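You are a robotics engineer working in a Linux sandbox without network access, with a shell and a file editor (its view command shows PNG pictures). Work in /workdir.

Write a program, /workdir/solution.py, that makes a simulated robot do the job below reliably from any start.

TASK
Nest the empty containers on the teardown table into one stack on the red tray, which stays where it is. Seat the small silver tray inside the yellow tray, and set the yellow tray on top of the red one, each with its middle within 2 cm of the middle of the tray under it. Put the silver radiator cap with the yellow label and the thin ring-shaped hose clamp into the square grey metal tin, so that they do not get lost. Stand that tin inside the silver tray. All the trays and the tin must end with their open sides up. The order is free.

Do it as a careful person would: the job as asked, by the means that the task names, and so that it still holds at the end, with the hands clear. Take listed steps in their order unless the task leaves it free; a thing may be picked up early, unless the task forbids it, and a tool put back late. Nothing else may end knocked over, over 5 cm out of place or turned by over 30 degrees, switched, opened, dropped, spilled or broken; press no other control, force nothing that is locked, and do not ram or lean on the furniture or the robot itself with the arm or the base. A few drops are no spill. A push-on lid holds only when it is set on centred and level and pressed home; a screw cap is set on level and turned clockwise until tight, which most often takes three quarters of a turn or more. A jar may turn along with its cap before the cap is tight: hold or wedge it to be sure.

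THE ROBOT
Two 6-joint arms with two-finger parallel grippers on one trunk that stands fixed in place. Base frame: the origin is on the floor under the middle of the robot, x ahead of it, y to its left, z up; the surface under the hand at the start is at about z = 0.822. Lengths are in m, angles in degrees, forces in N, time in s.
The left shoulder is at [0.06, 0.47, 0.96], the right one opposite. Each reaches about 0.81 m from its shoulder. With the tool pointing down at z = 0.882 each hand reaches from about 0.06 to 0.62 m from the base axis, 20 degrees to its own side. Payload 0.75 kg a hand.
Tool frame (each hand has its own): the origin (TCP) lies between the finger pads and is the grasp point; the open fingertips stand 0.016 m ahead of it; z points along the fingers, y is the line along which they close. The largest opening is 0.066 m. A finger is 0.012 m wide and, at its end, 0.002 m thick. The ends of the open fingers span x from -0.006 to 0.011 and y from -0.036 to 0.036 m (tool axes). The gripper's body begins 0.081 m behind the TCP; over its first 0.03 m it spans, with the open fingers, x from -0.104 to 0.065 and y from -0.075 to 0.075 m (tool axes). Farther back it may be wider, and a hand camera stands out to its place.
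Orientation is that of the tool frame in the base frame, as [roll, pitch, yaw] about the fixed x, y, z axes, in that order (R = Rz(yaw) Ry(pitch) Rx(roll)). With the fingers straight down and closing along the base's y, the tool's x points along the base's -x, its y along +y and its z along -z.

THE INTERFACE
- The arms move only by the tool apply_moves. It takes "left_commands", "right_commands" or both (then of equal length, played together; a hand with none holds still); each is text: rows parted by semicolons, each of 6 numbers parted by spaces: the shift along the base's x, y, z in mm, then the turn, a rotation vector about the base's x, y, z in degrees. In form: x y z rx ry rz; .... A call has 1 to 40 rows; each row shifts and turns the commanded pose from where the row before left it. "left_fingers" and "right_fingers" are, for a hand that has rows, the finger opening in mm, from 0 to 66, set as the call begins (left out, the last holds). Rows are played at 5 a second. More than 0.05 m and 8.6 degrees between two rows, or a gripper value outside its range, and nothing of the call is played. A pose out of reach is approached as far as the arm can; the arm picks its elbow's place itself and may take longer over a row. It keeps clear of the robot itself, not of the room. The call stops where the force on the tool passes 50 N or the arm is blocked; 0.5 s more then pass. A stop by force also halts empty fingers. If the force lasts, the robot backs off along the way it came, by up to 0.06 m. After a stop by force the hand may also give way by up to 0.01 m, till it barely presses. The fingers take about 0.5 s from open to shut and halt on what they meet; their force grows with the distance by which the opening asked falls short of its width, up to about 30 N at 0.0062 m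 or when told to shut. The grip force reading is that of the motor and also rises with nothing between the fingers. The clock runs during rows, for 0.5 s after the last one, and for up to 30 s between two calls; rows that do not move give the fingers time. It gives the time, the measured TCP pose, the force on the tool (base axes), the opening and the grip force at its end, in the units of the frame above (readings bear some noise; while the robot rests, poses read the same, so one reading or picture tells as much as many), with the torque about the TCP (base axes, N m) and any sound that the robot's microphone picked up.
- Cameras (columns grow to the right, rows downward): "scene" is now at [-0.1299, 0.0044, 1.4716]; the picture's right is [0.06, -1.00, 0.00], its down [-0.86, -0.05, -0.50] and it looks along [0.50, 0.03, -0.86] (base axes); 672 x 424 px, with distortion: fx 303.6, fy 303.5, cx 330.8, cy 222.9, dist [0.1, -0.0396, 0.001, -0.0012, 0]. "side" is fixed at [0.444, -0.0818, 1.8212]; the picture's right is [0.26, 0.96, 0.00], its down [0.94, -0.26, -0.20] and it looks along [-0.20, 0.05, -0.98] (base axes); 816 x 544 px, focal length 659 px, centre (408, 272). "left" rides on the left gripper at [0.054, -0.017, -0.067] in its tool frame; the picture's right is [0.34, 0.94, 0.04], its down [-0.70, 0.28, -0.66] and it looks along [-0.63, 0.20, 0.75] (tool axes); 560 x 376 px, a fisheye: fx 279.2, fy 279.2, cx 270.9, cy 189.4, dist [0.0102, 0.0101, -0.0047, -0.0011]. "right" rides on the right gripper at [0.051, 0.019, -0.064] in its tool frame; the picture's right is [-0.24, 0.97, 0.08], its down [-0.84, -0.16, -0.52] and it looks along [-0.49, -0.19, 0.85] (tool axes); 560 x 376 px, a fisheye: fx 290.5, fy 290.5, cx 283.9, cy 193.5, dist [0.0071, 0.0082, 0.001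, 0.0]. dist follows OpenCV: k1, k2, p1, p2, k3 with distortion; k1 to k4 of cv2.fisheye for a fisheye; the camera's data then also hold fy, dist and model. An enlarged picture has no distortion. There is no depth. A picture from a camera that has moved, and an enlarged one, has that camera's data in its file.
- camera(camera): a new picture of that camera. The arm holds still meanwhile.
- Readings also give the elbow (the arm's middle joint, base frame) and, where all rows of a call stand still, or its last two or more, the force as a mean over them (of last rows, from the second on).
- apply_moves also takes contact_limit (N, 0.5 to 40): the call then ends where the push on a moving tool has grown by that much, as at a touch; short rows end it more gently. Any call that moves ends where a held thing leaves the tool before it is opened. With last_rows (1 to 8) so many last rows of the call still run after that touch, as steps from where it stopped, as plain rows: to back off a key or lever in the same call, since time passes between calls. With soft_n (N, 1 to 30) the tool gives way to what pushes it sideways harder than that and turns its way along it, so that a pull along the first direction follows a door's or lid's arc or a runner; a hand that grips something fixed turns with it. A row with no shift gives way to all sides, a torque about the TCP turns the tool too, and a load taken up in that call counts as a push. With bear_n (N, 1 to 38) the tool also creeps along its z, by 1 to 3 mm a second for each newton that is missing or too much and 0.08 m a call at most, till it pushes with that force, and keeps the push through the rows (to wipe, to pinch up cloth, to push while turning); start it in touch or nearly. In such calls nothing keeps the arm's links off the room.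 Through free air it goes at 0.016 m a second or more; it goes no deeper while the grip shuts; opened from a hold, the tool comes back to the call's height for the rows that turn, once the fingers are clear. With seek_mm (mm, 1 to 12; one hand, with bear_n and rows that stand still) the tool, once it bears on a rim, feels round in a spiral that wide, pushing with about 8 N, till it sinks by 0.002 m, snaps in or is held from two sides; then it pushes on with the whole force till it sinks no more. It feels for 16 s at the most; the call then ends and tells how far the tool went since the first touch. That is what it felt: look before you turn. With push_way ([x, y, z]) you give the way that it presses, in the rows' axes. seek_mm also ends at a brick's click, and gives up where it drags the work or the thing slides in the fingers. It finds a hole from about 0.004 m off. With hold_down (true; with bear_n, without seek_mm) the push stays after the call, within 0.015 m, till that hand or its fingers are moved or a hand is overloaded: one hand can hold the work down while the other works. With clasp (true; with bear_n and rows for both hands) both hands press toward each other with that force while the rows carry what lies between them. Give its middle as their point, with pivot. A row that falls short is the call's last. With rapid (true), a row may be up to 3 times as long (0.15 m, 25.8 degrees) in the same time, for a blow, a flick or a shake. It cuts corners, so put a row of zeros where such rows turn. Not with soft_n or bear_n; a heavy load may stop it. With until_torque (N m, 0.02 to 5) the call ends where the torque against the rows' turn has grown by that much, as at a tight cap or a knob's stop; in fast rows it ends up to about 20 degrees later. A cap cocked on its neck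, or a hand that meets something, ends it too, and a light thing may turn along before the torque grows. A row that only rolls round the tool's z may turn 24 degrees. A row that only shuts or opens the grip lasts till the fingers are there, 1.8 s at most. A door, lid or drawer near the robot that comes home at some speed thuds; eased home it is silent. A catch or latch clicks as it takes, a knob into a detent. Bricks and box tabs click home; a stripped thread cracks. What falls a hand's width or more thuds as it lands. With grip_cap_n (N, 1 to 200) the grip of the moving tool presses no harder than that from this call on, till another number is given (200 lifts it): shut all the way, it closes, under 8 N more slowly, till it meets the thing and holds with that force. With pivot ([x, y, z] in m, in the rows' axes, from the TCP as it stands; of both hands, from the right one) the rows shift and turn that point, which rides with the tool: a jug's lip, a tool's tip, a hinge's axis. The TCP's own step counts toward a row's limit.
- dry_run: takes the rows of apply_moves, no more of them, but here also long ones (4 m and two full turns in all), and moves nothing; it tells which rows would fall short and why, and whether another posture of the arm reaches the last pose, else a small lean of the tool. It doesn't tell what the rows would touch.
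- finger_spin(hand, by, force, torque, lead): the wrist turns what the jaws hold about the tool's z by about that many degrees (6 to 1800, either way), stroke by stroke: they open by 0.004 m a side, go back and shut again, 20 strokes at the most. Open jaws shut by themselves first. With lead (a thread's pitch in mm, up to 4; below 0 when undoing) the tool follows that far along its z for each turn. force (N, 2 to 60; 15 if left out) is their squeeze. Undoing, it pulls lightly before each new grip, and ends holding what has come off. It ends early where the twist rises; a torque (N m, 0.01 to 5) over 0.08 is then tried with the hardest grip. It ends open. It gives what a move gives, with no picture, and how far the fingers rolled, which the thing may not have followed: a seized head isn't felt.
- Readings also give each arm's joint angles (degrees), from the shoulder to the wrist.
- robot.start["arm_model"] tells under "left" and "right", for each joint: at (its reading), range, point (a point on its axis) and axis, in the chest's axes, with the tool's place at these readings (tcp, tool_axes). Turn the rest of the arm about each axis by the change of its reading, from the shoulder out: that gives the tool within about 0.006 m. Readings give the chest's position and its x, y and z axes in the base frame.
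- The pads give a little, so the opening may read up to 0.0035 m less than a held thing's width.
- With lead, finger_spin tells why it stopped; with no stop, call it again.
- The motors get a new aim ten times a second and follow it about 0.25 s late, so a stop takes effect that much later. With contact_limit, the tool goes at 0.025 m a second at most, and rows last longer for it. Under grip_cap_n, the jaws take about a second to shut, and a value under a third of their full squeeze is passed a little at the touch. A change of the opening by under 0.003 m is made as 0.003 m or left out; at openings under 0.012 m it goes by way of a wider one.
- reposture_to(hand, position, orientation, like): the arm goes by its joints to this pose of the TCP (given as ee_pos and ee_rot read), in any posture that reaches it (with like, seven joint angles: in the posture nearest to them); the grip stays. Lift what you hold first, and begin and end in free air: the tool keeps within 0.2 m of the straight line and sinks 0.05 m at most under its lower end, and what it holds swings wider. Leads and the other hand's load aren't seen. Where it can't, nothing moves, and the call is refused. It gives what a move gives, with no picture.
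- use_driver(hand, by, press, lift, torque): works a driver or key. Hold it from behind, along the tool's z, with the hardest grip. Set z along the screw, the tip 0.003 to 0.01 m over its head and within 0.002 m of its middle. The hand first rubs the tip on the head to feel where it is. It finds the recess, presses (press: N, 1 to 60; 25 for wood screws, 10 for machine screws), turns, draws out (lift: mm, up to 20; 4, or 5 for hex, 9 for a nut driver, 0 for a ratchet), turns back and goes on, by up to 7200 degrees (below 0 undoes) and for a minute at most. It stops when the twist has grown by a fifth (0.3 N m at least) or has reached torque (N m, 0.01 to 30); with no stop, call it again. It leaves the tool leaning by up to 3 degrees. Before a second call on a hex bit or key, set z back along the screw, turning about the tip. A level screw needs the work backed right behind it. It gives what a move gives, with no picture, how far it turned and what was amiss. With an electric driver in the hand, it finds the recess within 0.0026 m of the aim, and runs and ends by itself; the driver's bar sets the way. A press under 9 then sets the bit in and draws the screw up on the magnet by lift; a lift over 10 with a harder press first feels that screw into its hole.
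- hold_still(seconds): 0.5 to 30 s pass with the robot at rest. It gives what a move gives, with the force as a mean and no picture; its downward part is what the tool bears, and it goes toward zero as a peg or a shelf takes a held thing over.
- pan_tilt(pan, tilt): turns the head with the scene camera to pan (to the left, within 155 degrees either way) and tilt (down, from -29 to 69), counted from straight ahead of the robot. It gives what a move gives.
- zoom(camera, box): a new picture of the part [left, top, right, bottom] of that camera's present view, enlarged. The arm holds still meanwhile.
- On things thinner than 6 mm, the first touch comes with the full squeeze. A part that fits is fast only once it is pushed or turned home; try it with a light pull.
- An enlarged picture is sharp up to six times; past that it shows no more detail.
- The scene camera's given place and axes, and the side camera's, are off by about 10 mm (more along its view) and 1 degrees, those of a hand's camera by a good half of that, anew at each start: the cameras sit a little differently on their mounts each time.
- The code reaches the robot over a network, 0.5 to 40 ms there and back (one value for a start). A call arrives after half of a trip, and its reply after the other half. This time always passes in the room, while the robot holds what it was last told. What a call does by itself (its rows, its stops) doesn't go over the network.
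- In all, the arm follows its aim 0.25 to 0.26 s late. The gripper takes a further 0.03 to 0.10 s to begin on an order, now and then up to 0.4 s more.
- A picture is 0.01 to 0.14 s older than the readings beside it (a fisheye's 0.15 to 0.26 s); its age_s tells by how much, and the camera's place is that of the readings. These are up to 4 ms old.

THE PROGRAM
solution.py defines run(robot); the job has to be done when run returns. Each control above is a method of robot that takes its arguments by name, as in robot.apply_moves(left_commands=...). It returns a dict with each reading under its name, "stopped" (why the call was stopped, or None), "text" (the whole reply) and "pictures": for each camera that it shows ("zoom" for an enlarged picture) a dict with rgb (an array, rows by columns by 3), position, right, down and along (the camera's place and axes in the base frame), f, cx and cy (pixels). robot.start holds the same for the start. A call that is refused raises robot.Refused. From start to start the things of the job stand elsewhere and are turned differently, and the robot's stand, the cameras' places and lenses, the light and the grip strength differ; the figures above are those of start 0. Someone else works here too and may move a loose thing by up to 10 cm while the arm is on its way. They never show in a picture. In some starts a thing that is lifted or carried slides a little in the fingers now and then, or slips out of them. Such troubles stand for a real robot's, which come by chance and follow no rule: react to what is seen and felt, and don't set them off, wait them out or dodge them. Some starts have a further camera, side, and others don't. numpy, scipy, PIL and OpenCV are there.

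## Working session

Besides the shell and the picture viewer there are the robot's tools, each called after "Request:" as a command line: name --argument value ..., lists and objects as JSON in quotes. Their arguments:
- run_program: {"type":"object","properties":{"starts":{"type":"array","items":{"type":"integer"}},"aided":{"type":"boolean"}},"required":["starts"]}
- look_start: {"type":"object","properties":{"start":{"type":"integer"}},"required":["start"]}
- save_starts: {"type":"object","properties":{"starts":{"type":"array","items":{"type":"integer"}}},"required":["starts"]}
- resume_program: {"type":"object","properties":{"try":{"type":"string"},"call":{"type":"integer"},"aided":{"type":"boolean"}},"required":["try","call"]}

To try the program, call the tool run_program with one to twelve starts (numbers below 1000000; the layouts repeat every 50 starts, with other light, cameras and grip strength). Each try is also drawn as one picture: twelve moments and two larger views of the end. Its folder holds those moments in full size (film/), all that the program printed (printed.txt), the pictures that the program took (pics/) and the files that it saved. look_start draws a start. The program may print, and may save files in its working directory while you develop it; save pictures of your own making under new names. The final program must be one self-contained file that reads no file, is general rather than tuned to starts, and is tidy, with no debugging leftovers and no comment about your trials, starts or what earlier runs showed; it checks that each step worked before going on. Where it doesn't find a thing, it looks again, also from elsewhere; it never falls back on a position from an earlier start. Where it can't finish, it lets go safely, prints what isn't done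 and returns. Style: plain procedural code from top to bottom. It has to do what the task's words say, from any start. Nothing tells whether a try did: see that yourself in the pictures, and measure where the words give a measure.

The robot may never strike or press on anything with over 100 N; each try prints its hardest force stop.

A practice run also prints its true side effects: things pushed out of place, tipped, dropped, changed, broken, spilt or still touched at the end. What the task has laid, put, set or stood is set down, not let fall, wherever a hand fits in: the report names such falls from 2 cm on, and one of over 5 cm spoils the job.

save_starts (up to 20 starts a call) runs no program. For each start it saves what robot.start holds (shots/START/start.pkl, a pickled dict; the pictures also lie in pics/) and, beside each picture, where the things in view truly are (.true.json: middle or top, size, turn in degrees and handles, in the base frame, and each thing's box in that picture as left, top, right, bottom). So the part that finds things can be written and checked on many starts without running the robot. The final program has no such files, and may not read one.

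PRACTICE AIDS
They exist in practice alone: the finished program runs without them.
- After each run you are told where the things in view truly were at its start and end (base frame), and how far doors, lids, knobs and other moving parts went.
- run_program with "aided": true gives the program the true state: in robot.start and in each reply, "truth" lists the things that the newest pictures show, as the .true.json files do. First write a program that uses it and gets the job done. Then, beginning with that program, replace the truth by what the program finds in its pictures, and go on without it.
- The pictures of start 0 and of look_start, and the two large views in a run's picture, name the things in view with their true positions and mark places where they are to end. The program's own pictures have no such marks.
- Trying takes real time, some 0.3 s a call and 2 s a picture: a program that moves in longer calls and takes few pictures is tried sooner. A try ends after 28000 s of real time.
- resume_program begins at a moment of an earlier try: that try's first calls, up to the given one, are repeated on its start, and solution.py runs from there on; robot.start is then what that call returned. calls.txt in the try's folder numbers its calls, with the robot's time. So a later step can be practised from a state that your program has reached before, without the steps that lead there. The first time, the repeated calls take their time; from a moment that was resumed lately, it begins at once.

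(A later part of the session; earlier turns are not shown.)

```bash
cd /workdir && cat src/c_vision.py src/d_arm.py
```

```text
# ---------------------------------------------------------------------------------------------
# Pictures, and fitting shapes to them. A view's "stillness" is each pixel's distance from the
# nearest change since the survey: a thing that has moved is looked for only near changes.
# A fit holds a shape (None where too little of it is in view), its pose, the count of its edges
# in view, how well they match (0 to 1), and the information that the picture gives about the
# pose (an inverse doubt).
# ---------------------------------------------------------------------------------------------

def make_view(picture):
    pose = frame(picture["position"])
    pose[:3, :3] = Rotation.from_matrix(np.transpose([picture[k] for k in ("right", "down", "along")])).as_matrix()
    image = cv2.GaussianBlur(picture["rgb"].astype(np.float32), (0, 0), 0.6)
    return SimpleNamespace(pose=pose, image=image, size=np.array(image.shape[1::-1]), maps={},
                           focal=np.array([picture["f"], picture.get("fy", picture["f"])]),
                           centre=np.array([picture["cx"], picture["cy"]]),
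                           model=picture.get("model"), dist=picture.get("dist"),
                           stillness=np.zeros(image.shape[:2], np.float32))


def project(view, points):
    """The pixels at which points of the base frame show."""
    local = (points - view.pose[:3, 3]) @ view.pose[:3, :3]
    radius, depth = np.hypot(local[..., 0], local[..., 1]) + 1e-9, local[..., 2]
    if view.model == "fisheye":
        angle = np.arctan2(radius, depth)
        scale = angle * np.polyval([*view.dist[::-1], 1], np.minimum(angle, 1.3) ** 2) / radius
    else:
        scale = 1 / np.maximum(depth, MM)
        if view.model == "radial":
            scale = scale * np.polyval([view.dist[1], view.dist[0], 1], (radius * scale) ** 2)
    return view.focal * local[..., :2] * scale[..., None] + view.centre


def in_picture(view, pixels):
    inside = ((pixels > 3) & (pixels < view.size - 4)).all(-1)
    if view.model == "fisheye":
        inside &= norm((pixels - view.centre) / view.focal, axis=-1) < 1.05
    return inside


def hidden(view, points, bodies):
    """Which points the bodies (pose, blocks, margin) hide from the camera."""
    result = np.zeros(len(points), bool)
    for pose, blocks, margin in bodies:
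        start = placed(inv(pose), points)[:, None]
        way = (inv(pose) @ view.pose)[:3, 3] - start + 1e-12
        low, high = (blocks[:, 0] - margin - start) / way, (blocks[:, 1] + margin - start) / way
        enter, leave = np.minimum(low, high).max(-1), np.maximum(low, high).min(-1)
        result |= ((leave > np.maximum(enter, 0)) & (leave < 1)).any(1)
    return result


def facing_edges(view, shape, pose):
    """The edges that would show if the thing were alone in the picture."""
    to_eye = (inv(pose) @ view.pose)[:3, 3] - shape.edges[:, 0]
    edges = shape.edges[(to_eye * shape.edges[:, 2]).sum(1) * (to_eye * shape.edges[:, 3]).sum(1) < 0]
    return edges[~hidden(view, placed(pose, edges[:, 0]), [(pose @ shape.core, shape.blocks, -0.8 * MM)])]


def visible_edges(view, shape, pose, bodies):
    edges = facing_edges(view, shape, pose)
    middles = placed(pose, edges[:, 0])
    return edges[~hidden(view, middles, bodies) & in_picture(view, project(view, middles))]


def drawn_edges(view, edges, pose):
    """Middle, half run and way across of each edge, in pixels."""
    middle = project(view, placed(pose, edges[:, 0]))
    run = project(view, placed(pose, edges[:, 0] + edges[:, 1])) - middle
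    normal = run[:, ::-1] * [1, -1] / (norm(run, axis=1, keepdims=True) + 1e-9)
    way = project(view, placed(pose, edges[:, 0] + MM * edges[:, 4])) - middle
    return middle, run, np.where((way * normal).sum(1, keepdims=True) < 0, -normal, normal)


def sample(image, pixels):
    flat = pixels.reshape(len(pixels), -1, 2).astype(np.float32)
    values = cv2.remap(image, flat, None, cv2.INTER_LINEAR, borderMode=cv2.BORDER_REPLICATE)
    return values.reshape(pixels.shape[:-1] + image.shape[2:])


def changes_across(view, edges, pose, reach):
    """Offsets and strengths (0 to 1) of the picture's sharp changes within reach pixels of each edge."""
    middle, run, normal = drawn_edges(view, edges, pose)
    across = np.arange(-reach - 1, reach + 1.1, 0.5)
    along = np.linspace(-0.85, 0.85, 7)[:, None] * run[:, None]
    pixels = (middle[:, None] + across[:, None] * normal[:, None])[:, :, None] + along[:, None]
    profile = sample(view.image, pixels).mean(2)
    slope = (profile[:, 2:] - profile[:, :-2]) / (profile.mean((1, 2), keepdims=True) + 20)
    mix = edges[:, None, 5]
    slope = np.where(mix.any(2), np.maximum((slope * mix).sum(2), 0), norm(slope, axis=2) / 3 ** 0.5)
    before, here, after = slope[:, :-2], slope[:, 1:-1], slope[:, 2:]
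    peak = (here > before) & (here >= after)
    offsets = across[2:-2] + 0.25 * peak * (after - before) / np.maximum(2 * here - before - after, 1e-9)
    faint = np.maximum(0.035, 0.3 * here.max(1, keepdims=True))
    return middle, normal, offsets, peak * here ** 2 / (here ** 2 + faint ** 2)


def least_edges(shape):
    return 12 if shape.metal else 6


def no_fit(pose):
    return SimpleNamespace(shape=None, pose=pose, count=0, match=0.0, information=np.zeros((6, 6)))


def best_of(fits):
    return max(fits, key=lambda fit: fit.match, default=no_fit(np.eye(4)))


def refine(view, shape, pose, expected, doubt, bodies):
    """Draws the pose onto the nearest edges in the picture, held to the expected pose within the doubt."""
    for slack in (4, 2, 1, 0.7):
        edges = visible_edges(view, shape, pose, bodies)
        if len(edges) < least_edges(shape):
            return no_fit(expected)
        middle, normal, offsets, strength = changes_across(view, edges, pose, 3 * slack + 1)
        for _ in range(4):
            trials = nudged(pose, np.r_[np.zeros((1, 6)), 1e-5 * np.eye(6)])
            moved = ((project(view, placed(trials, edges[:, 0])) - middle) * normal).sum(-1)
            slopes = (moved[1:] - moved[0]).T / 1e-5
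            misses = offsets - moved[0][:, None]
            pull = strength * np.exp(-0.5 * (misses / slack) ** 2)
            miss, weight = misses[np.arange(len(edges)), pull.argmax(1)], pull.max(1)
            information = slopes.T @ (weight[:, None] * slopes)
            gradient = slopes.T @ (weight * miss) - inv(doubt) @ step_between(expected, pose)
            pose = nudged(pose, np.linalg.solve(information + inv(doubt), gradient))
    return SimpleNamespace(shape=shape, pose=pose, count=len(edges), match=weight.mean(), information=information)


def change_maps(view, mix, slack):
    """Nearness (0 to 255) to a sharp rise in the mix, one map for each of 16 directions."""
    if (mix, slack) in view.maps:
        return view.maps[mix, slack]
    if slack:
        disc = cv2.getStructuringElement(cv2.MORPH_ELLIPSE, (2 * slack + 1, 2 * slack + 1))
        maps = [cv2.GaussianBlur(cv2.dilate(sharp, disc), (0, 0), 0.6 * slack) for sharp in change_maps(view, mix, 0)]
    else:
        image = view.image @ np.float32(mix if any(mix) else BRIGHT)
        light = cv2.blur(view.image @ np.float32(BRIGHT), (9, 9)) + 20
        slope, angle = cv2.cartToPolar(*(cv2.Sobel(image, -1, *order) / (8 * light) for order in ((1, 0), (0, 1))))
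        strength = 255 * slope ** 2 / (slope ** 2 + 0.05 ** 2)
        shares = np.cos(np.arange(256) * np.pi / 128 - np.arange(16)[:, None] * np.pi / 8).astype(np.float32)
        shares = (np.maximum(shares, 0) if any(mix) else shares) ** 6
        direction = np.round(angle * 128 / np.pi).astype(int) % 256
        maps = [cv2.blur(np.uint8(strength * share[direction]), (3, 3)) for share in shares]
    view.maps[mix, slack] = np.array(maps)
    return view.maps[mix, slack]


def rough_match(view, edges, pose, pixels, slack):
    """How well the edges, turned much as at the pose, match at each set of pixels."""
    normal = drawn_edges(view, edges, pose)[2]
    direction = np.round(np.arctan2(normal[:, 1], normal[:, 0]) * 8 / np.pi).astype(int) % 16
    columns, rows = ((pixels[..., k] + 0.5).clip(0, view.size[k] - 1).astype(int) for k in (0, 1))
    total = 0
    for mix in set(map(tuple, edges[:, 5])):
        these = (edges[:, 5] == mix).all(1)
        total += change_maps(view, mix, slack)[direction[these], rows[:, these], columns[:, these]].sum(1)
    return total / (255 * len(edges))


def track(view, shape, expected, doubt, bodies=()):
    """The best fit of the shape within two or three standard deviations of the expected pose."""
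    edges = visible_edges(view, shape, expected, bodies)
    if len(edges) < least_edges(shape):
        return no_fit(expected)
    random, root = np.random.default_rng(0), np.linalg.cholesky(doubt).T
    steps = random.normal(size=(4000, 6))
    for slack, jitter in ((5, 0.25), (3, 0.1), (2, 0.04), (2, 0)):
        matches = [rough_match(view, edges, expected, project(view, placed(batch, edges[:, 0])), slack)
                   for batch in np.split(nudged(expected, steps @ root), len(steps) // 500)]
        best = steps[np.argsort(0.003 * (steps ** 2).sum(1) - np.concatenate(matches))[:100]]
        steps = np.repeat(best, 15, 0) + jitter * random.normal(size=(1500, 6))
    view.maps.clear()
    starts = [expected, *nudged(expected, best[:60:15] @ root)]
    return best_of([refine(view, shape, start, expected, doubt, bodies) for start in starts])


def fit_bias(view, shape, pose):
    """The doubt that is left in the best of fits: most of all in how far away a shining thing is."""
    ray = np.r_[(pose - view.pose)[:3, 3], 0, 0, 0]
    ray *= norm(ray) / 0.25
    return ((1.2 if shape.metal else 0.4) * MM / shape.size[0]) ** 2 * (np.outer(ray, ray) + spread(60, 60, 130, 60))


def vetted(view, fit):
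    """Marks a fit down where little shows, where metal would be coloured, or where only parallel lines match."""
    if fit.shape:
        pixels = project(view, placed(fit.pose, fit.shape.edges[:, 0]))
        shown = fit.count / (len(facing_edges(view, fit.shape, fit.pose)) + 1)
        fit.match *= in_picture(view, pixels).mean() * min(1, 4 * shown)
        colours, strengths = sample(view.image, pixels), np.linalg.eigvalsh(fit.information[:3, :3]) + 1
        if is_tipped(fit.shape):
            fit.match *= min(1, 5 * strengths[1] / strengths[2]) * (tilt_of(fit.pose) < 20 * DEG)
        elif fit.shape.metal and np.median(colours.min(1) / (colours.max(1) + 1)) < 0.5:
            fit.match *= 0.5
    return fit


def grid(x_values, y_values):
    return np.array([[x, y, 0] for x, y in product(x_values, y_values)])


def search(view, shape, middle, reach, bodies=()):
    """The best fits of the shape, turned any way, that stand level with the middle and within reach of it."""
    pixel = norm(middle - view.pose[:3, 3]) / view.focal[0]
    count = int(np.ceil(reach / 0.05))
    tiles = np.linspace(-reach, reach, 2 * count + 1)[1::2]
    inside = np.arange(-reach / count, reach / count, 4 * pixel)
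    shifts = grid(inside, inside)
    found = []
    for tile in middle + grid(tiles, tiles):
        pixels = project(view, tile + shifts)
        shown = in_picture(view, pixels) & (sample(view.stillness, pixels) * pixel < shape.size[1] / 2)
        if not shown.any():
            continue
        offsets = pixels[shown] - project(view, tile)
        for pose in level(*tile, np.arange(0, shape.period, 12 * pixel / norm(shape.size[:2]))):
            edges = facing_edges(view, shape, pose)
            merit = rough_match(view, edges, pose, project(view, placed(pose, edges[:, 0])) + offsets[:, None], 3)
            found.append((merit.max(), frame(shifts[shown][merit.argmax()]) @ pose))
    view.maps.clear()
    starts = []
    for _, pose in sorted(found, key=lambda item: -item[0]):
        if len(starts) < 15 and sum(norm((pose - other)[:3, 3]) < 0.02 for other in starts) < 3:
            starts.append(pose)
    doubt = spread(15, 15, 10 if is_tipped(shape) else 1.5, 5)
    return [vetted(view, refine(view, shape, start, start, doubt, bodies)) for start in starts]


# ---------------------------------------------------------------------------------------------
# The arms. Joint angles are the arm's heading, the upper arm's rise, the elbow's bend and the
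# wrist's roll, pitch and spin. A hand truly stands off its readings by its "error", a step that
# the cameras keep up to date.
# ---------------------------------------------------------------------------------------------

UPPER_ARM, FOREARM, HAND_LENGTH = 0.30594, 0.3, 0.2
WIDEST_OPENING = 66
DOWNWARD = frame(turn=(0, np.pi, 0))
REST_POSES = {"left": level(0.28, 0.52, 1.1, 0) @ DOWNWARD, "right": level(0.26, -0.58, 1.1, 0) @ DOWNWARD}


class Trouble(Exception):
    """A step did not go as planned."""


class Sagging(Trouble):
    """The load has slid so far that it hangs from the fingertips."""


def heading_of(hand, points):
    return np.arctan2(points[..., 1] - hand.shoulder[1], points[..., 0] - hand.shoulder[0])


def joints_for(hand, poses):
    wrist = poses[..., :3, 3] - HAND_LENGTH * poses[..., :3, 2]
    heading, span = heading_of(hand, wrist), norm(wrist - hand.shoulder, axis=-1)
    rise = np.arcsin((wrist[..., 2] - hand.shoulder[2]) / span)
    bend = np.arccos(np.clip((span ** 2 - UPPER_ARM ** 2 - FOREARM ** 2) / (2 * UPPER_ARM * FOREARM), -1, 1))
    rise = rise + np.arctan2(FOREARM * np.sin(bend), UPPER_ARM + FOREARM * np.cos(bend))
    local = frame(turn=np.multiply.outer(rise - bend - np.pi / 2, [0, 1, 0])) @ level(0, 0, 0, -heading) @ poses
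    roll, spin = np.arctan2(local[..., 1, 2], local[..., 0, 2]), np.arctan2(local[..., 2, 1], -local[..., 2, 0])
    return np.stack([heading, rise, bend, roll, tilt_of(local), spin], -1)


def poses_for(hand, joints):
    heading, rise, bend, roll, pitch, spin = joints.T
    poses = level(*hand.shoulder, heading)
    for swing, length, twist in ((np.pi / 2 - rise, UPPER_ARM, 0), (bend, FOREARM, roll), (pitch, HAND_LENGTH, spin)):
        poses = poses @ frame(turn=np.outer(swing, [0, 1, 0])) @ level(0, 0, length, twist)
    return poses


def read_pose(readings, hand):
    turn = Rotation.from_euler("xyz", readings[hand.name + "_ee_rot"], degrees=True).as_rotvec()
    return frame(readings[hand.name + "_ee_pos"], turn)


def read_opening(readings, hand):
    return readings[hand.name + "_opening"] / MM


def error_at(hand, poses):
    """The hand's error at these poses: its turn swings round with the arm."""
    turn = level(0, 0, 0, heading_of(hand, poses[..., :3, 3]) - hand.error_heading)[..., :3, :3] @ hand.error[3:]
    return np.concatenate(np.broadcast_arrays(hand.error[:3], turn), -1)


def tool_pose(job, hand):
    reading = read_pose(job.readings, hand)
    return nudged(reading, error_at(hand, reading))


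def load_pose(job, hand):
    return tool_pose(job, hand) @ inv(hand.grip)


def joints_to_reach(hand, poses):
    return joints_for(hand, nudged(poses, -error_at(hand, poses)))


def strain(hand, poses):
    """How near these tool poses take the arm to its limits: 0 is at ease, 1 at a limit."""
    _, rise, bend, _, pitch, spin = np.moveaxis(joints_to_reach(hand, poses), -1, 0) / DEG
    return np.max([(20 - rise) / 10, (45 - bend) / 27, (bend - 130) / 20, (pitch - 105) / 18, (30 - pitch) / 15,
                   (abs(spin) - 100) / 65], 0).clip(0)


def within_reach(hand, pose):
    """The pose, with the hand leaning toward the shoulder no more than it has to."""
    axis = level(0, 0, 0, heading_of(hand, pose[:3, 3]))[:3, 1]
    poses = nudged(pose, np.outer(np.arange(0, 40, 0.25) * DEG, np.r_[0, 0, 0, -axis]))
    return poses[np.maximum(strain(hand, poses), 1).argmin()]


def play(job, hand, rows, opening=None):
    """Plays rows of steps and lets the hand come to rest."""
    rows = np.r_[np.reshape(rows, (-1, 6)), np.zeros((2, 6))] / [MM, MM, MM, DEG, DEG, DEG]
    fingers = {} if opening is None else {hand.name + "_fingers": round(min(float(opening), WIDEST_OPENING), 1)}
    for part in np.array_split(rows, len(rows) // 40 + 1):
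        text = "; ".join(" ".join(f"{value:.3f}" for value in row) for row in part)
        try:
            job.readings.update(job.robot.apply_moves(**{hand.name + "_commands": text}, **fingers))
        except job.robot.Refused as refusal:
            raise Trouble(f"a move of the {hand.name} arm was refused: {refusal}") from refusal
        if job.readings["stopped"]:
            hand.ways = np.zeros(6)
            raise Trouble(job.readings["stopped"])


def move(job, hand, poses, opening=None, pace=1.0):
    """Takes the tool smoothly through the poses, leading each joint by what its friction holds back."""
    start = read_pose(job.readings, hand)
    corners = np.array([joints_for(hand, start), *(joints_to_reach(hand, within_reach(hand, p)) for p in poses)])
    path = np.concatenate([np.linspace(first, second, 12) for first, second in zip(corners, corners[1:])])
    tools = poses_for(hand, path)
    steps = np.array([step_between(first, second) for first, second in zip(tools, tools[1:])])
    progress = np.r_[0, np.cumsum(np.maximum(norm(steps[:, :3], axis=1) / 0.02, norm(steps[:, 3:], axis=1) / (5 * DEG)))]
    moments = progress[-1] * (1 - np.cos(np.linspace(0, np.pi, int(1.6 * progress[-1] / pace) + 4))) / 2
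    path = np.transpose([np.interp(moments, progress, joint) for joint in path.T])
    aims, anchor = [], path[0]
    for joints, tool in zip(path, poses_for(hand, path)):
        moving = abs(joints - anchor) > 0.06 * DEG
        hand.ways, anchor = np.where(moving, np.sign(joints - anchor), hand.ways), np.where(moving, joints, anchor)
        arm_of_weight = norm((tool[:3, 3] - 0.7 * HAND_LENGTH * tool[:3, 2] - hand.shoulder)[:2])
        aims.append(joints + hand.ways * np.array([0.17, 2.25 * arm_of_weight, 0.25, 0.17, 0.23, 0.17]) * DEG)
    aims = poses_for(hand, np.array(aims))
    strangeness = min(1, norm(corners[-1] - corners[0]) / (60 * DEG))
    hand.doubt = (1 - strangeness) * hand.doubt + strangeness * spread(8, 8, 1.5, 2) * (1 + min(len(job.setbacks), 2))
    play(job, hand, [step_between(first, second) for first, second in zip(aims, aims[1:])], opening)


def move_straight(job, hand, pose, pace=0.5):
    move(job, hand, straight(tool_pose(job, hand), pose)[1:], pace=pace)


def overhead(job, pose):
    """The tool pose, raised to where the fingers clear all that stands on the table."""
    return raised(pose, max(job.table + 0.175 - pose[2, 3], 0))
```

```bash
cd /workdir && cat src/e_world.py src/f_plan.py
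```

```text
# ---------------------------------------------------------------------------------------------
# The table as the scene camera shows it. job.poses holds the things whose place is known, and
# job.clutter how high other things may stand on each cell of a map (below zero off the table).
# ---------------------------------------------------------------------------------------------

CELL = 2 * MM
MAP_X, MAP_Y = np.arange(0.15, 0.9, CELL), np.arange(-0.7, 0.7, CELL)
TABLE_GUESS = 0.822
WIDE, CLOSE = 2.6, 5.5
LIKELY, FOUND, SURE = 0.4, 0.5, 0.6


def aim_head(job, pan, tilt):
    job.robot.pan_tilt(pan=pan, tilt=tilt)
    job.scene = make_view(job.robot.camera(camera="scene")["pictures"]["scene"])


def zoom_on(job, point, factor):
    half = job.scene.size / (2 * factor)
    middle = np.clip(project(job.scene, placed(inv(job.levelling), point[None]))[0], half, job.scene.size - half)
    box = [int(value) for value in (*(middle - half), *(middle + half))]
    view = make_view(job.robot.zoom(camera="scene", box=box)["pictures"]["zoom"])
    view.pose = job.levelling @ view.pose
    return view


def overview(job):
    """Three views that cover the table, always of the same parts of the scene camera's picture."""
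    views = [zoom_on(job, point, WIDE) for point in placed(job.levelling, grid([0.47], [0.3, -0.35, 0]) + TABLE_GUESS * UP)]
    for view, first in zip(views, job.first_views):
        same = abs(cv2.GaussianBlur(view.image - first.image, (0, 0), 2)).max(2) < 12
        view.stillness = cv2.distanceTransform(np.uint8(same), cv2.DIST_L2, 3).clip(0, 1000)
    return views


def body_of(name, pose, margin=0.0):
    return pose @ SHAPES[name].core, SHAPES[name].blocks, margin


def screens(job, name):
    """The bodies that may hide this thing from a camera."""
    bodies = [body_of(other, pose) for other, pose in job.poses.items() if other != name]
    for hand in job.hands:
        bodies.append((tool_pose(job, hand), hand_blocks(read_opening(job.readings, hand)), 0))
        if hand.load not in (None, name):
            bodies.append(body_of(hand.load, load_pose(job, hand), MM))
    return bodies


def settle(job, name, view):
    """Makes the pose level and exact in height where a metal thing stands flat on a known face."""
    pose, faces = job.poses[name], [job.table]
    for other, under in job.poses.items():
        size = SHAPES[other].size
        if (abs((inv(under) @ pose)[:2, 3]) < size[:2] / 2).all():
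            if SHAPES[name].size[0] < 0.9 * size[0]:
                faces.append(under[2, 3] + WALL)
            elif other == BASES.get(name):
                faces.append(under[2, 3] + size[2])
    nearest = min(faces, key=lambda height: abs(height - pose[2, 3]))
    if SHAPES[name].metal and tilt_of(pose) < 6 * DEG and abs(nearest - pose[2, 3]) < 0.025:
        face, height = max(height for height in faces if height < nearest + 1.5 * WALL), SHAPES[name].size[2]
        eye = view.pose[:3, 3]
        ray = pose[:3, 3] + height * pose[:3, 2] - eye
        job.poses[name] = level(*(eye + ray * (face + height - eye[2]) / ray[2] - height * UP), yaw_of(pose))


def note_place(job, name, fit):
    """A part is handled as it lies, while a container keeps its upright shape."""
    SHAPES[name] = fit.shape if name in PARTS else WAYS[name][0]
    job.poses[name] = fit.pose @ fit.shape.core @ inv(SHAPES[name].core)


def close_fit(job, name, shape, guess):
    """A close view of the thing near the guessed pose, and the best fit in it; the guess is favoured."""
    bodies = screens(job, name)
    view = zoom_on(job, guess[:3, 3] + shape.size[2] / 2 * UP, CLOSE if shape.metal else 0.85 * CLOSE)
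    near = best_of([vetted(view, track(view, shape, guess, doubt, bodies))
                    for doubt in (spread(3, 3, 1, 2), spread(12, 12, 5, 5))])
    other = best_of([fit for way in WAYS[name] for fit in search(view, way, guess[:3, 3], 0.02, bodies)])
    better = other.match > near.match and (other.match * other.count > near.match * near.count or near.match <= FOUND)
    return view, other if better else near


def search_views(job, name, views, shapes, rises):
    """The best fit of these shapes at these heights over the table, each good guess checked in a close view."""
    bodies = screens(job, name)
    guesses = [fit for view, shape, rise in product(views, shapes, rises)
               for fit in search(view, shape, np.array([0.45, 0, job.table + rise]), 0.7, bodies) if fit.shape]
    checked = [(None, best_of([]))]
    while guesses and len(checked) < 6 and checked[-1][1].match < SURE:
        guess = best_of(guesses)
        checked.append(close_fit(job, name, guess.shape, guess.pose))
        guesses = [other for other in guesses if miss_of(other.pose, guess.pose) > 0.03]
    return max(checked, key=lambda pair: pair[1].match)


def search_table(job, name, views):
    """Looks for the thing upright on the table and then lying in any way, also on other things."""
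    view, fit = search_views(job, name, views, WAYS[name][:1], [0])
    return (view, fit) if fit.match > FOUND else search_views(job, name, views, WAYS[name], [0, 0.04, 0.08])


def locate(job, name):
    """Tells whether the scene camera finds the thing: first where it should be, and in doubt anywhere."""
    view, fit = close_fit(job, name, SHAPES[name], job.poses[name]) if name in job.poses else (None, best_of([]))
    if fit.match <= FOUND or name in job.setbacks:
        view, fit = max((view, fit), search_table(job, name, overview(job)), key=lambda pair: pair[1].match)
    if fit.match > FOUND:
        note_place(job, name, fit)
        settle(job, name, view)
    return fit.match > FOUND


def morph(image, operation, radius):
    return cv2.morphologyEx(image, operation, cv2.getStructuringElement(cv2.MORPH_ELLIPSE, (2 * radius + 1,) * 2))


def map_clutter(job, views):
    """Maps what is neither bare table nor a known thing, and how high it can be at the most."""
    cells = (grid(MAP_X, MAP_Y) + job.table * UP).reshape(len(MAP_X), len(MAP_Y), 3)
    top = np.zeros(cells.shape, np.float32)
    for view in views:
        pixels = project(view, cells)
        top = np.where(in_picture(view, pixels)[..., None], sample(view.image, pixels), top)
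    bodies = [(pose, outer_block(SHAPES[name]), 4 * MM) for name, pose in job.poses.items()]
    known = hidden(views[0], cells.reshape(-1, 3), bodies).reshape(cells.shape[:2])
    known = morph(np.uint8(known), cv2.MORPH_DILATE, 3) > 0
    tone = np.log(morph(top, cv2.MORPH_CLOSE, 3) + 10)
    tone -= np.median(tone[(morph(np.uint8(known), cv2.MORPH_DILATE, 20) > 0) & ~known], 0)
    light = tone.mean(2)
    odd = (morph(light, cv2.MORPH_GRADIENT, 1) > 0.15) | (norm(tone - light[..., None], axis=2) > 0.16)
    odd = (odd | (light > 0.45) | (light < -0.6)) & ~known
    regions = cv2.connectedComponents(np.uint8((morph(np.uint8(odd), cv2.MORPH_CLOSE, 7) == 0) | known))[1]
    covered = morph(np.uint8(~np.isin(regions, regions[known])), cv2.MORPH_OPEN, 2) > 0
    ahead = abs(MAP_Y) < 0.35
    front_edge = np.polyval(np.polyfit(MAP_Y[ahead], MAP_X[covered.argmin(0)][ahead], 1), MAP_Y)
    gaps = np.min([distance_to(pose, blocks, cells.reshape(-1, 3)) for pose, blocks, _ in bodies], 0)
    beside_clutter = morph(np.uint8(covered & (cells[..., 0] > front_edge + 0.03)), cv2.MORPH_DILATE, 20) > 0
    covered |= known & beside_clutter & (gaps.reshape(known.shape) > 0.015)
    job.clutter = np.zeros(known.shape)
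    eye, column = views[0].pose[:3, 3], covered
    for height in np.arange(0, 0.14, 0.01):
        column = column & map_values(covered, eye + (cells - eye) / (1 - height / (eye[2] - job.table)))
        job.clutter += 0.01 * column
    job.clutter[cells[..., 0] < front_edge + 0.01] = -1


def map_values(values, points):
    rows = np.clip((points[..., 0] - MAP_X[0]) / CELL + 0.5, 0, len(MAP_X) - 1).astype(int)
    columns = np.clip((points[..., 1] - MAP_Y[0]) / CELL + 0.5, 0, len(MAP_Y) - 1).astype(int)
    return values[rows, columns]


def survey(job):
    """Finds the things, and takes the table's plane and the things' exact sizes from their feet."""
    views = job.first_views = overview(job)
    for name in SHAPES:
        fit = search_table(job, name, views)[1]
        if fit.match > FOUND:
            note_place(job, name, fit)
    if len(job.poses) < 3:
        raise Trouble("the things are not in view")
    feet = np.array([pose[:3, 3] for pose in job.poses.values()])
    middle = feet.mean(0)
    x_slope, y_slope = np.linalg.lstsq(np.r_[(feet - middle)[:, :2], 0.15 * np.eye(2)],
                                       np.r_[(feet - middle)[:, 2], 0, 0], rcond=None)[0]
    job.table = middle[2]
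    job.levelling = frame(middle, (-y_slope, x_slope, 0)) @ frame(-middle)
    for view in views:
        view.pose = job.levelling @ view.pose
    eye = views[0].pose[:3, 3]
    for name, foot in zip(job.poses, placed(job.levelling, feet)):
        scale = (job.table - eye[2]) / (foot[2] - eye[2])
        job.poses[name] = level(*(eye + scale * (foot - eye)), yaw_of(job.poses[name]))
        for shape in WAYS[name]:
            for lengths in (shape.size, shape.blocks, shape.edges[:, :2], shape.core[:3, 3]):
                lengths *= scale
    map_clutter(job, views)

# ---------------------------------------------------------------------------------------------
# Planning. A grip is the tool's pose in the thing's frame, and a goal is a pose for the thing.
# Both come as a stack of poses with a cost for each; the plan of least cost is taken.
# ---------------------------------------------------------------------------------------------

RELAY_COST, HIGHEST_COST = 2.5, 30
CLEARANCE, STAGE = 0.032, 0.04


def grip_width(name):
    """In millimetres: a part is gripped across its body, a container by a wall."""
    return (SHAPES[name].size[1] if name in PARTS else WALL) / MM


def taking_opening(name):
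    return grip_width(name) + 14


def leaving_opening(name):
    return grip_width(name) + (4 if name in PARTS else 13)


def as_choices(pairs):
    poses, costs = zip(*pairs)
    return SimpleNamespace(poses=np.array(poses), costs=np.array(costs, float), crowding={})


def grips_for(name):
    """The fingers come from above, and may lean along the faces that they press on."""
    shape = SHAPES[name]
    if name in PARTS:
        skews = (0,) if is_tipped(shape) else (0, -12, 12, -25, 25, -40, 40) if name == "cap" else (0, -22, 22, -45, 45)
        holds = [(0, 0, side + skew, (skew / 35) ** 2) for side, skew in product((0, 180), skews)]
    else:
        x, y = (shape.size[:2] - WALL) / 2
        holds = [(side * x, 0, heading, 0) for side, heading in product((1, -1), (90, 270))]
        holds += [(0, side * y, heading, 0) for side, heading in product((1, -1), (0, 180))]
    return as_choices([(level(x, y, shape.tips, heading * DEG) @ frame(turn=(0, (180 - lean) * DEG, 0)) @ frame(-FINGERTIP),
                        cost + (abs(lean) / 28) ** 3) for (x, y, heading, cost), lean in product(holds, range(-49, 50, 7))])


def goals_for(job, name, base):
    """Where the thing may end, with the thing under it at the pose base."""
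    if name in PARTS:
        return as_choices([(base @ level(0, 0, 0.045, yaw * DEG), 0) for yaw in np.arange(0, 360, 22.5)])
    if name == "tin":
        return as_choices([(base @ level(0, 0, WALL, yaw * DEG), 0) for yaw in range(0, 360, 90)])
    if name == "silver tray":
        return as_choices([(base @ level(0, shift * MM, WALL, yaw * DEG), (shift / 9) ** 2)
                           for yaw, shift in product((0, 180), (0, -7, 7))])
    # Trays of one size are set a little askew, so that all four walls bear the upper one.
    goals = as_choices([(base @ level(0, 0, SHAPES["red tray"].size[2], yaw * DEG), 4 * abs(np.sin(yaw * DEG)))
                        for yaw in range(0, 360, 10) if yaw % 180])
    for later in ("silver tray", "tin"):
        grips = grips_for(later)
        tools = raised(goals.poses, SHAPES[name].size[2] + 0.025)[:, None] @ grips.poses
        goals.costs += np.min([reach_cost(hand, tools) + grips.costs for hand in job.hands], (0, 2)).clip(0, 20)
    return goals


def reach_cost(hand, poses):
    values = strain(hand, poses)
    return np.where(values < 1, values ** 2, np.inf)


def crowding_cost(job, poses, points, radii=0.0):
    """The cost of having balls at these points, among the things at these poses and the clutter."""
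    room = min((distance_to(*body_of(name, pose)[:2], points) - radii).min() for name, pose in poses.items())
    heights = points[:, 2] - radii - job.table
    if min(room, heights.min() + 3 * MM) < 0:
        return np.inf
    return 2 * max(1 - room / (7 * MM), 0) ** 2 + min(0.5 * (heights < map_values(job.clutter, points) - 5 * MM).sum(), 4)


def hand_crowding(job, poses, tool, opening):
    balls = hand_balls(opening)
    return crowding_cost(job, poses, placed(tool, balls[:, :3]), balls[:, 3])


def carried(poses, height):
    return level(poses[..., 0, 3], poses[..., 1, 3], height, yaw_of(poses))


def carry_heights(job, name, start, goal):
    """Heights of the thing's foot along its way: it rises no sooner than it must to clear what comes."""
    way = straight(start, goal, max(4, 2 + int(miss_of(start, goal) / STAGE)))[:, :3, 3]
    radius = norm(SHAPES[name].size[:2]) / 2 + norm(way[1] - way[0]) + 0.02
    tops = np.full(len(way), start[2, 3] + 0.02 * np.sin(tilt_of(start)))
    for other, pose in job.poses.items():
        shape, way[:, 2] = SHAPES[other], pose[2, 3]
        near = (other != name) & (distance_to(pose, outer_block(shape), way) < radius)
        tops = np.maximum(tops, near * placed(pose, shape.edges[:, 0])[:, 2].max())
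    return np.maximum.accumulate(tops) + CLEARANCE


def carry_way(start, goal, heights):
    return carried(straight(carried(start, 0), carried(goal, 0), len(heights)), heights)


def plan_move(job, name, start, goals, hands, grips, limit):
    """The cheapest hand, grip and goal that take the thing from the start, if they cost under the limit."""
    heights = carry_heights(job, name, start, goals.poses[0])
    ends = [start, carried(start, heights[0]), goals.poses[:, None], carried(goals.poses, heights[-1])[:, None]]
    turning = 0.3 * (1 - np.cos(yaw_of(goals.poses) - yaw_of(start)))
    costs = np.array([sum(reach_cost(hand, end @ grips.poses) for end in ends) for hand in hands])
    costs += grips.costs + (goals.costs + turning)[:, None]
    others = {other: pose for other, pose in job.poses.items() if other != name}
    best = None
    for h, g, k in zip(*np.unravel_index(np.argsort(costs, axis=None), costs.shape)):
        hand, goal, grip, cost = hands[h], goals.poses[g], grips.poses[k], costs[h, g, k]
        if cost >= limit:
            break
        key = (goal @ grip).tobytes()
        if key not in goals.crowding:
            goals.crowding[key] = (hand_crowding(job, others, goal @ grip, leaving_opening(name))
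                                   + crowding_cost(job, others, placed(raised(goal, 0.01), SHAPES[name].edges[:, 0])))
        cost += goals.crowding[key]
        if cost < limit:
            cost += reach_cost(hand, carry_way(start, goal, heights) @ grip).max()
        if cost < limit:
            best = SimpleNamespace(name=name, hand=hand, grip=grip, goal=goal, heights=heights, base=BASES[name], cost=cost)
            limit = cost
    return best


def free_spots(job, name):
    """Poses on the bare table at which the thing has room all round, with a cost for little room."""
    cells, free = grid(MAP_X, MAP_Y), job.clutter == 0
    for other, pose in job.poses.items():
        if other != name:
            free &= distance_to(pose, outer_block(SHAPES[other]), cells + pose[2, 3] * UP).reshape(free.shape) > CELL
    random, (x, y) = np.random.default_rng(0), SHAPES[name].size[:2] / 2
    spots = level(*random.uniform((0.28, -0.45, job.table, -np.pi), (0.56, 0.4, job.table, np.pi), (60000, 4)).T)
    rooms = cv2.distanceTransform(np.uint8(free), cv2.DIST_L2, 5) * CELL
    for count, most in ((3, 60000), (7, 12000), (15, 2500)):
        spots = spots[:most]
        room = map_values(rooms, placed(spots, grid(np.linspace(-x, x, count), np.linspace(-y, y, count)))).min(1)
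        spots, room = spots[room > 5 * MM], room[room > 5 * MM]
    return list(zip(spots, 4 * np.maximum(1 - room / 0.025, 0) ** 2))[:800]


def plan_transfer(job, name, start, hands, grips):
    """A move onto the thing's base or, where that is hard, to a spot from which it is easier; else None."""
    goals = goals_for(job, name, job.poses[BASES[name]])
    goals.costs -= goals.costs.min()
    best = plan_move(job, name, start, goals, hands, grips, HIGHEST_COST)
    new_grips, relay_cost = grips_for(name), RELAY_COST * (1 + 4 * job.relays.count(name))
    others = {other: pose for other, pose in job.poses.items() if other != name}
    for spot, spot_cost in free_spots(job, name):
        limit = (best.cost if best else HIGHEST_COST) - relay_cost
        first = limit > spot_cost and plan_move(job, name, start, as_choices([(spot, spot_cost)]), hands, grips, limit)
        second = first and plan_move(job, name, spot, goals, job.hands, new_grips, limit - first.cost)
        if second:
            cost = first.cost + second.cost + hand_crowding(job, others, spot @ second.grip, taking_opening(name))
            if cost < limit:
                best = SimpleNamespace(**{**vars(first), "cost": cost + relay_cost, "base": None})
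    return best
```

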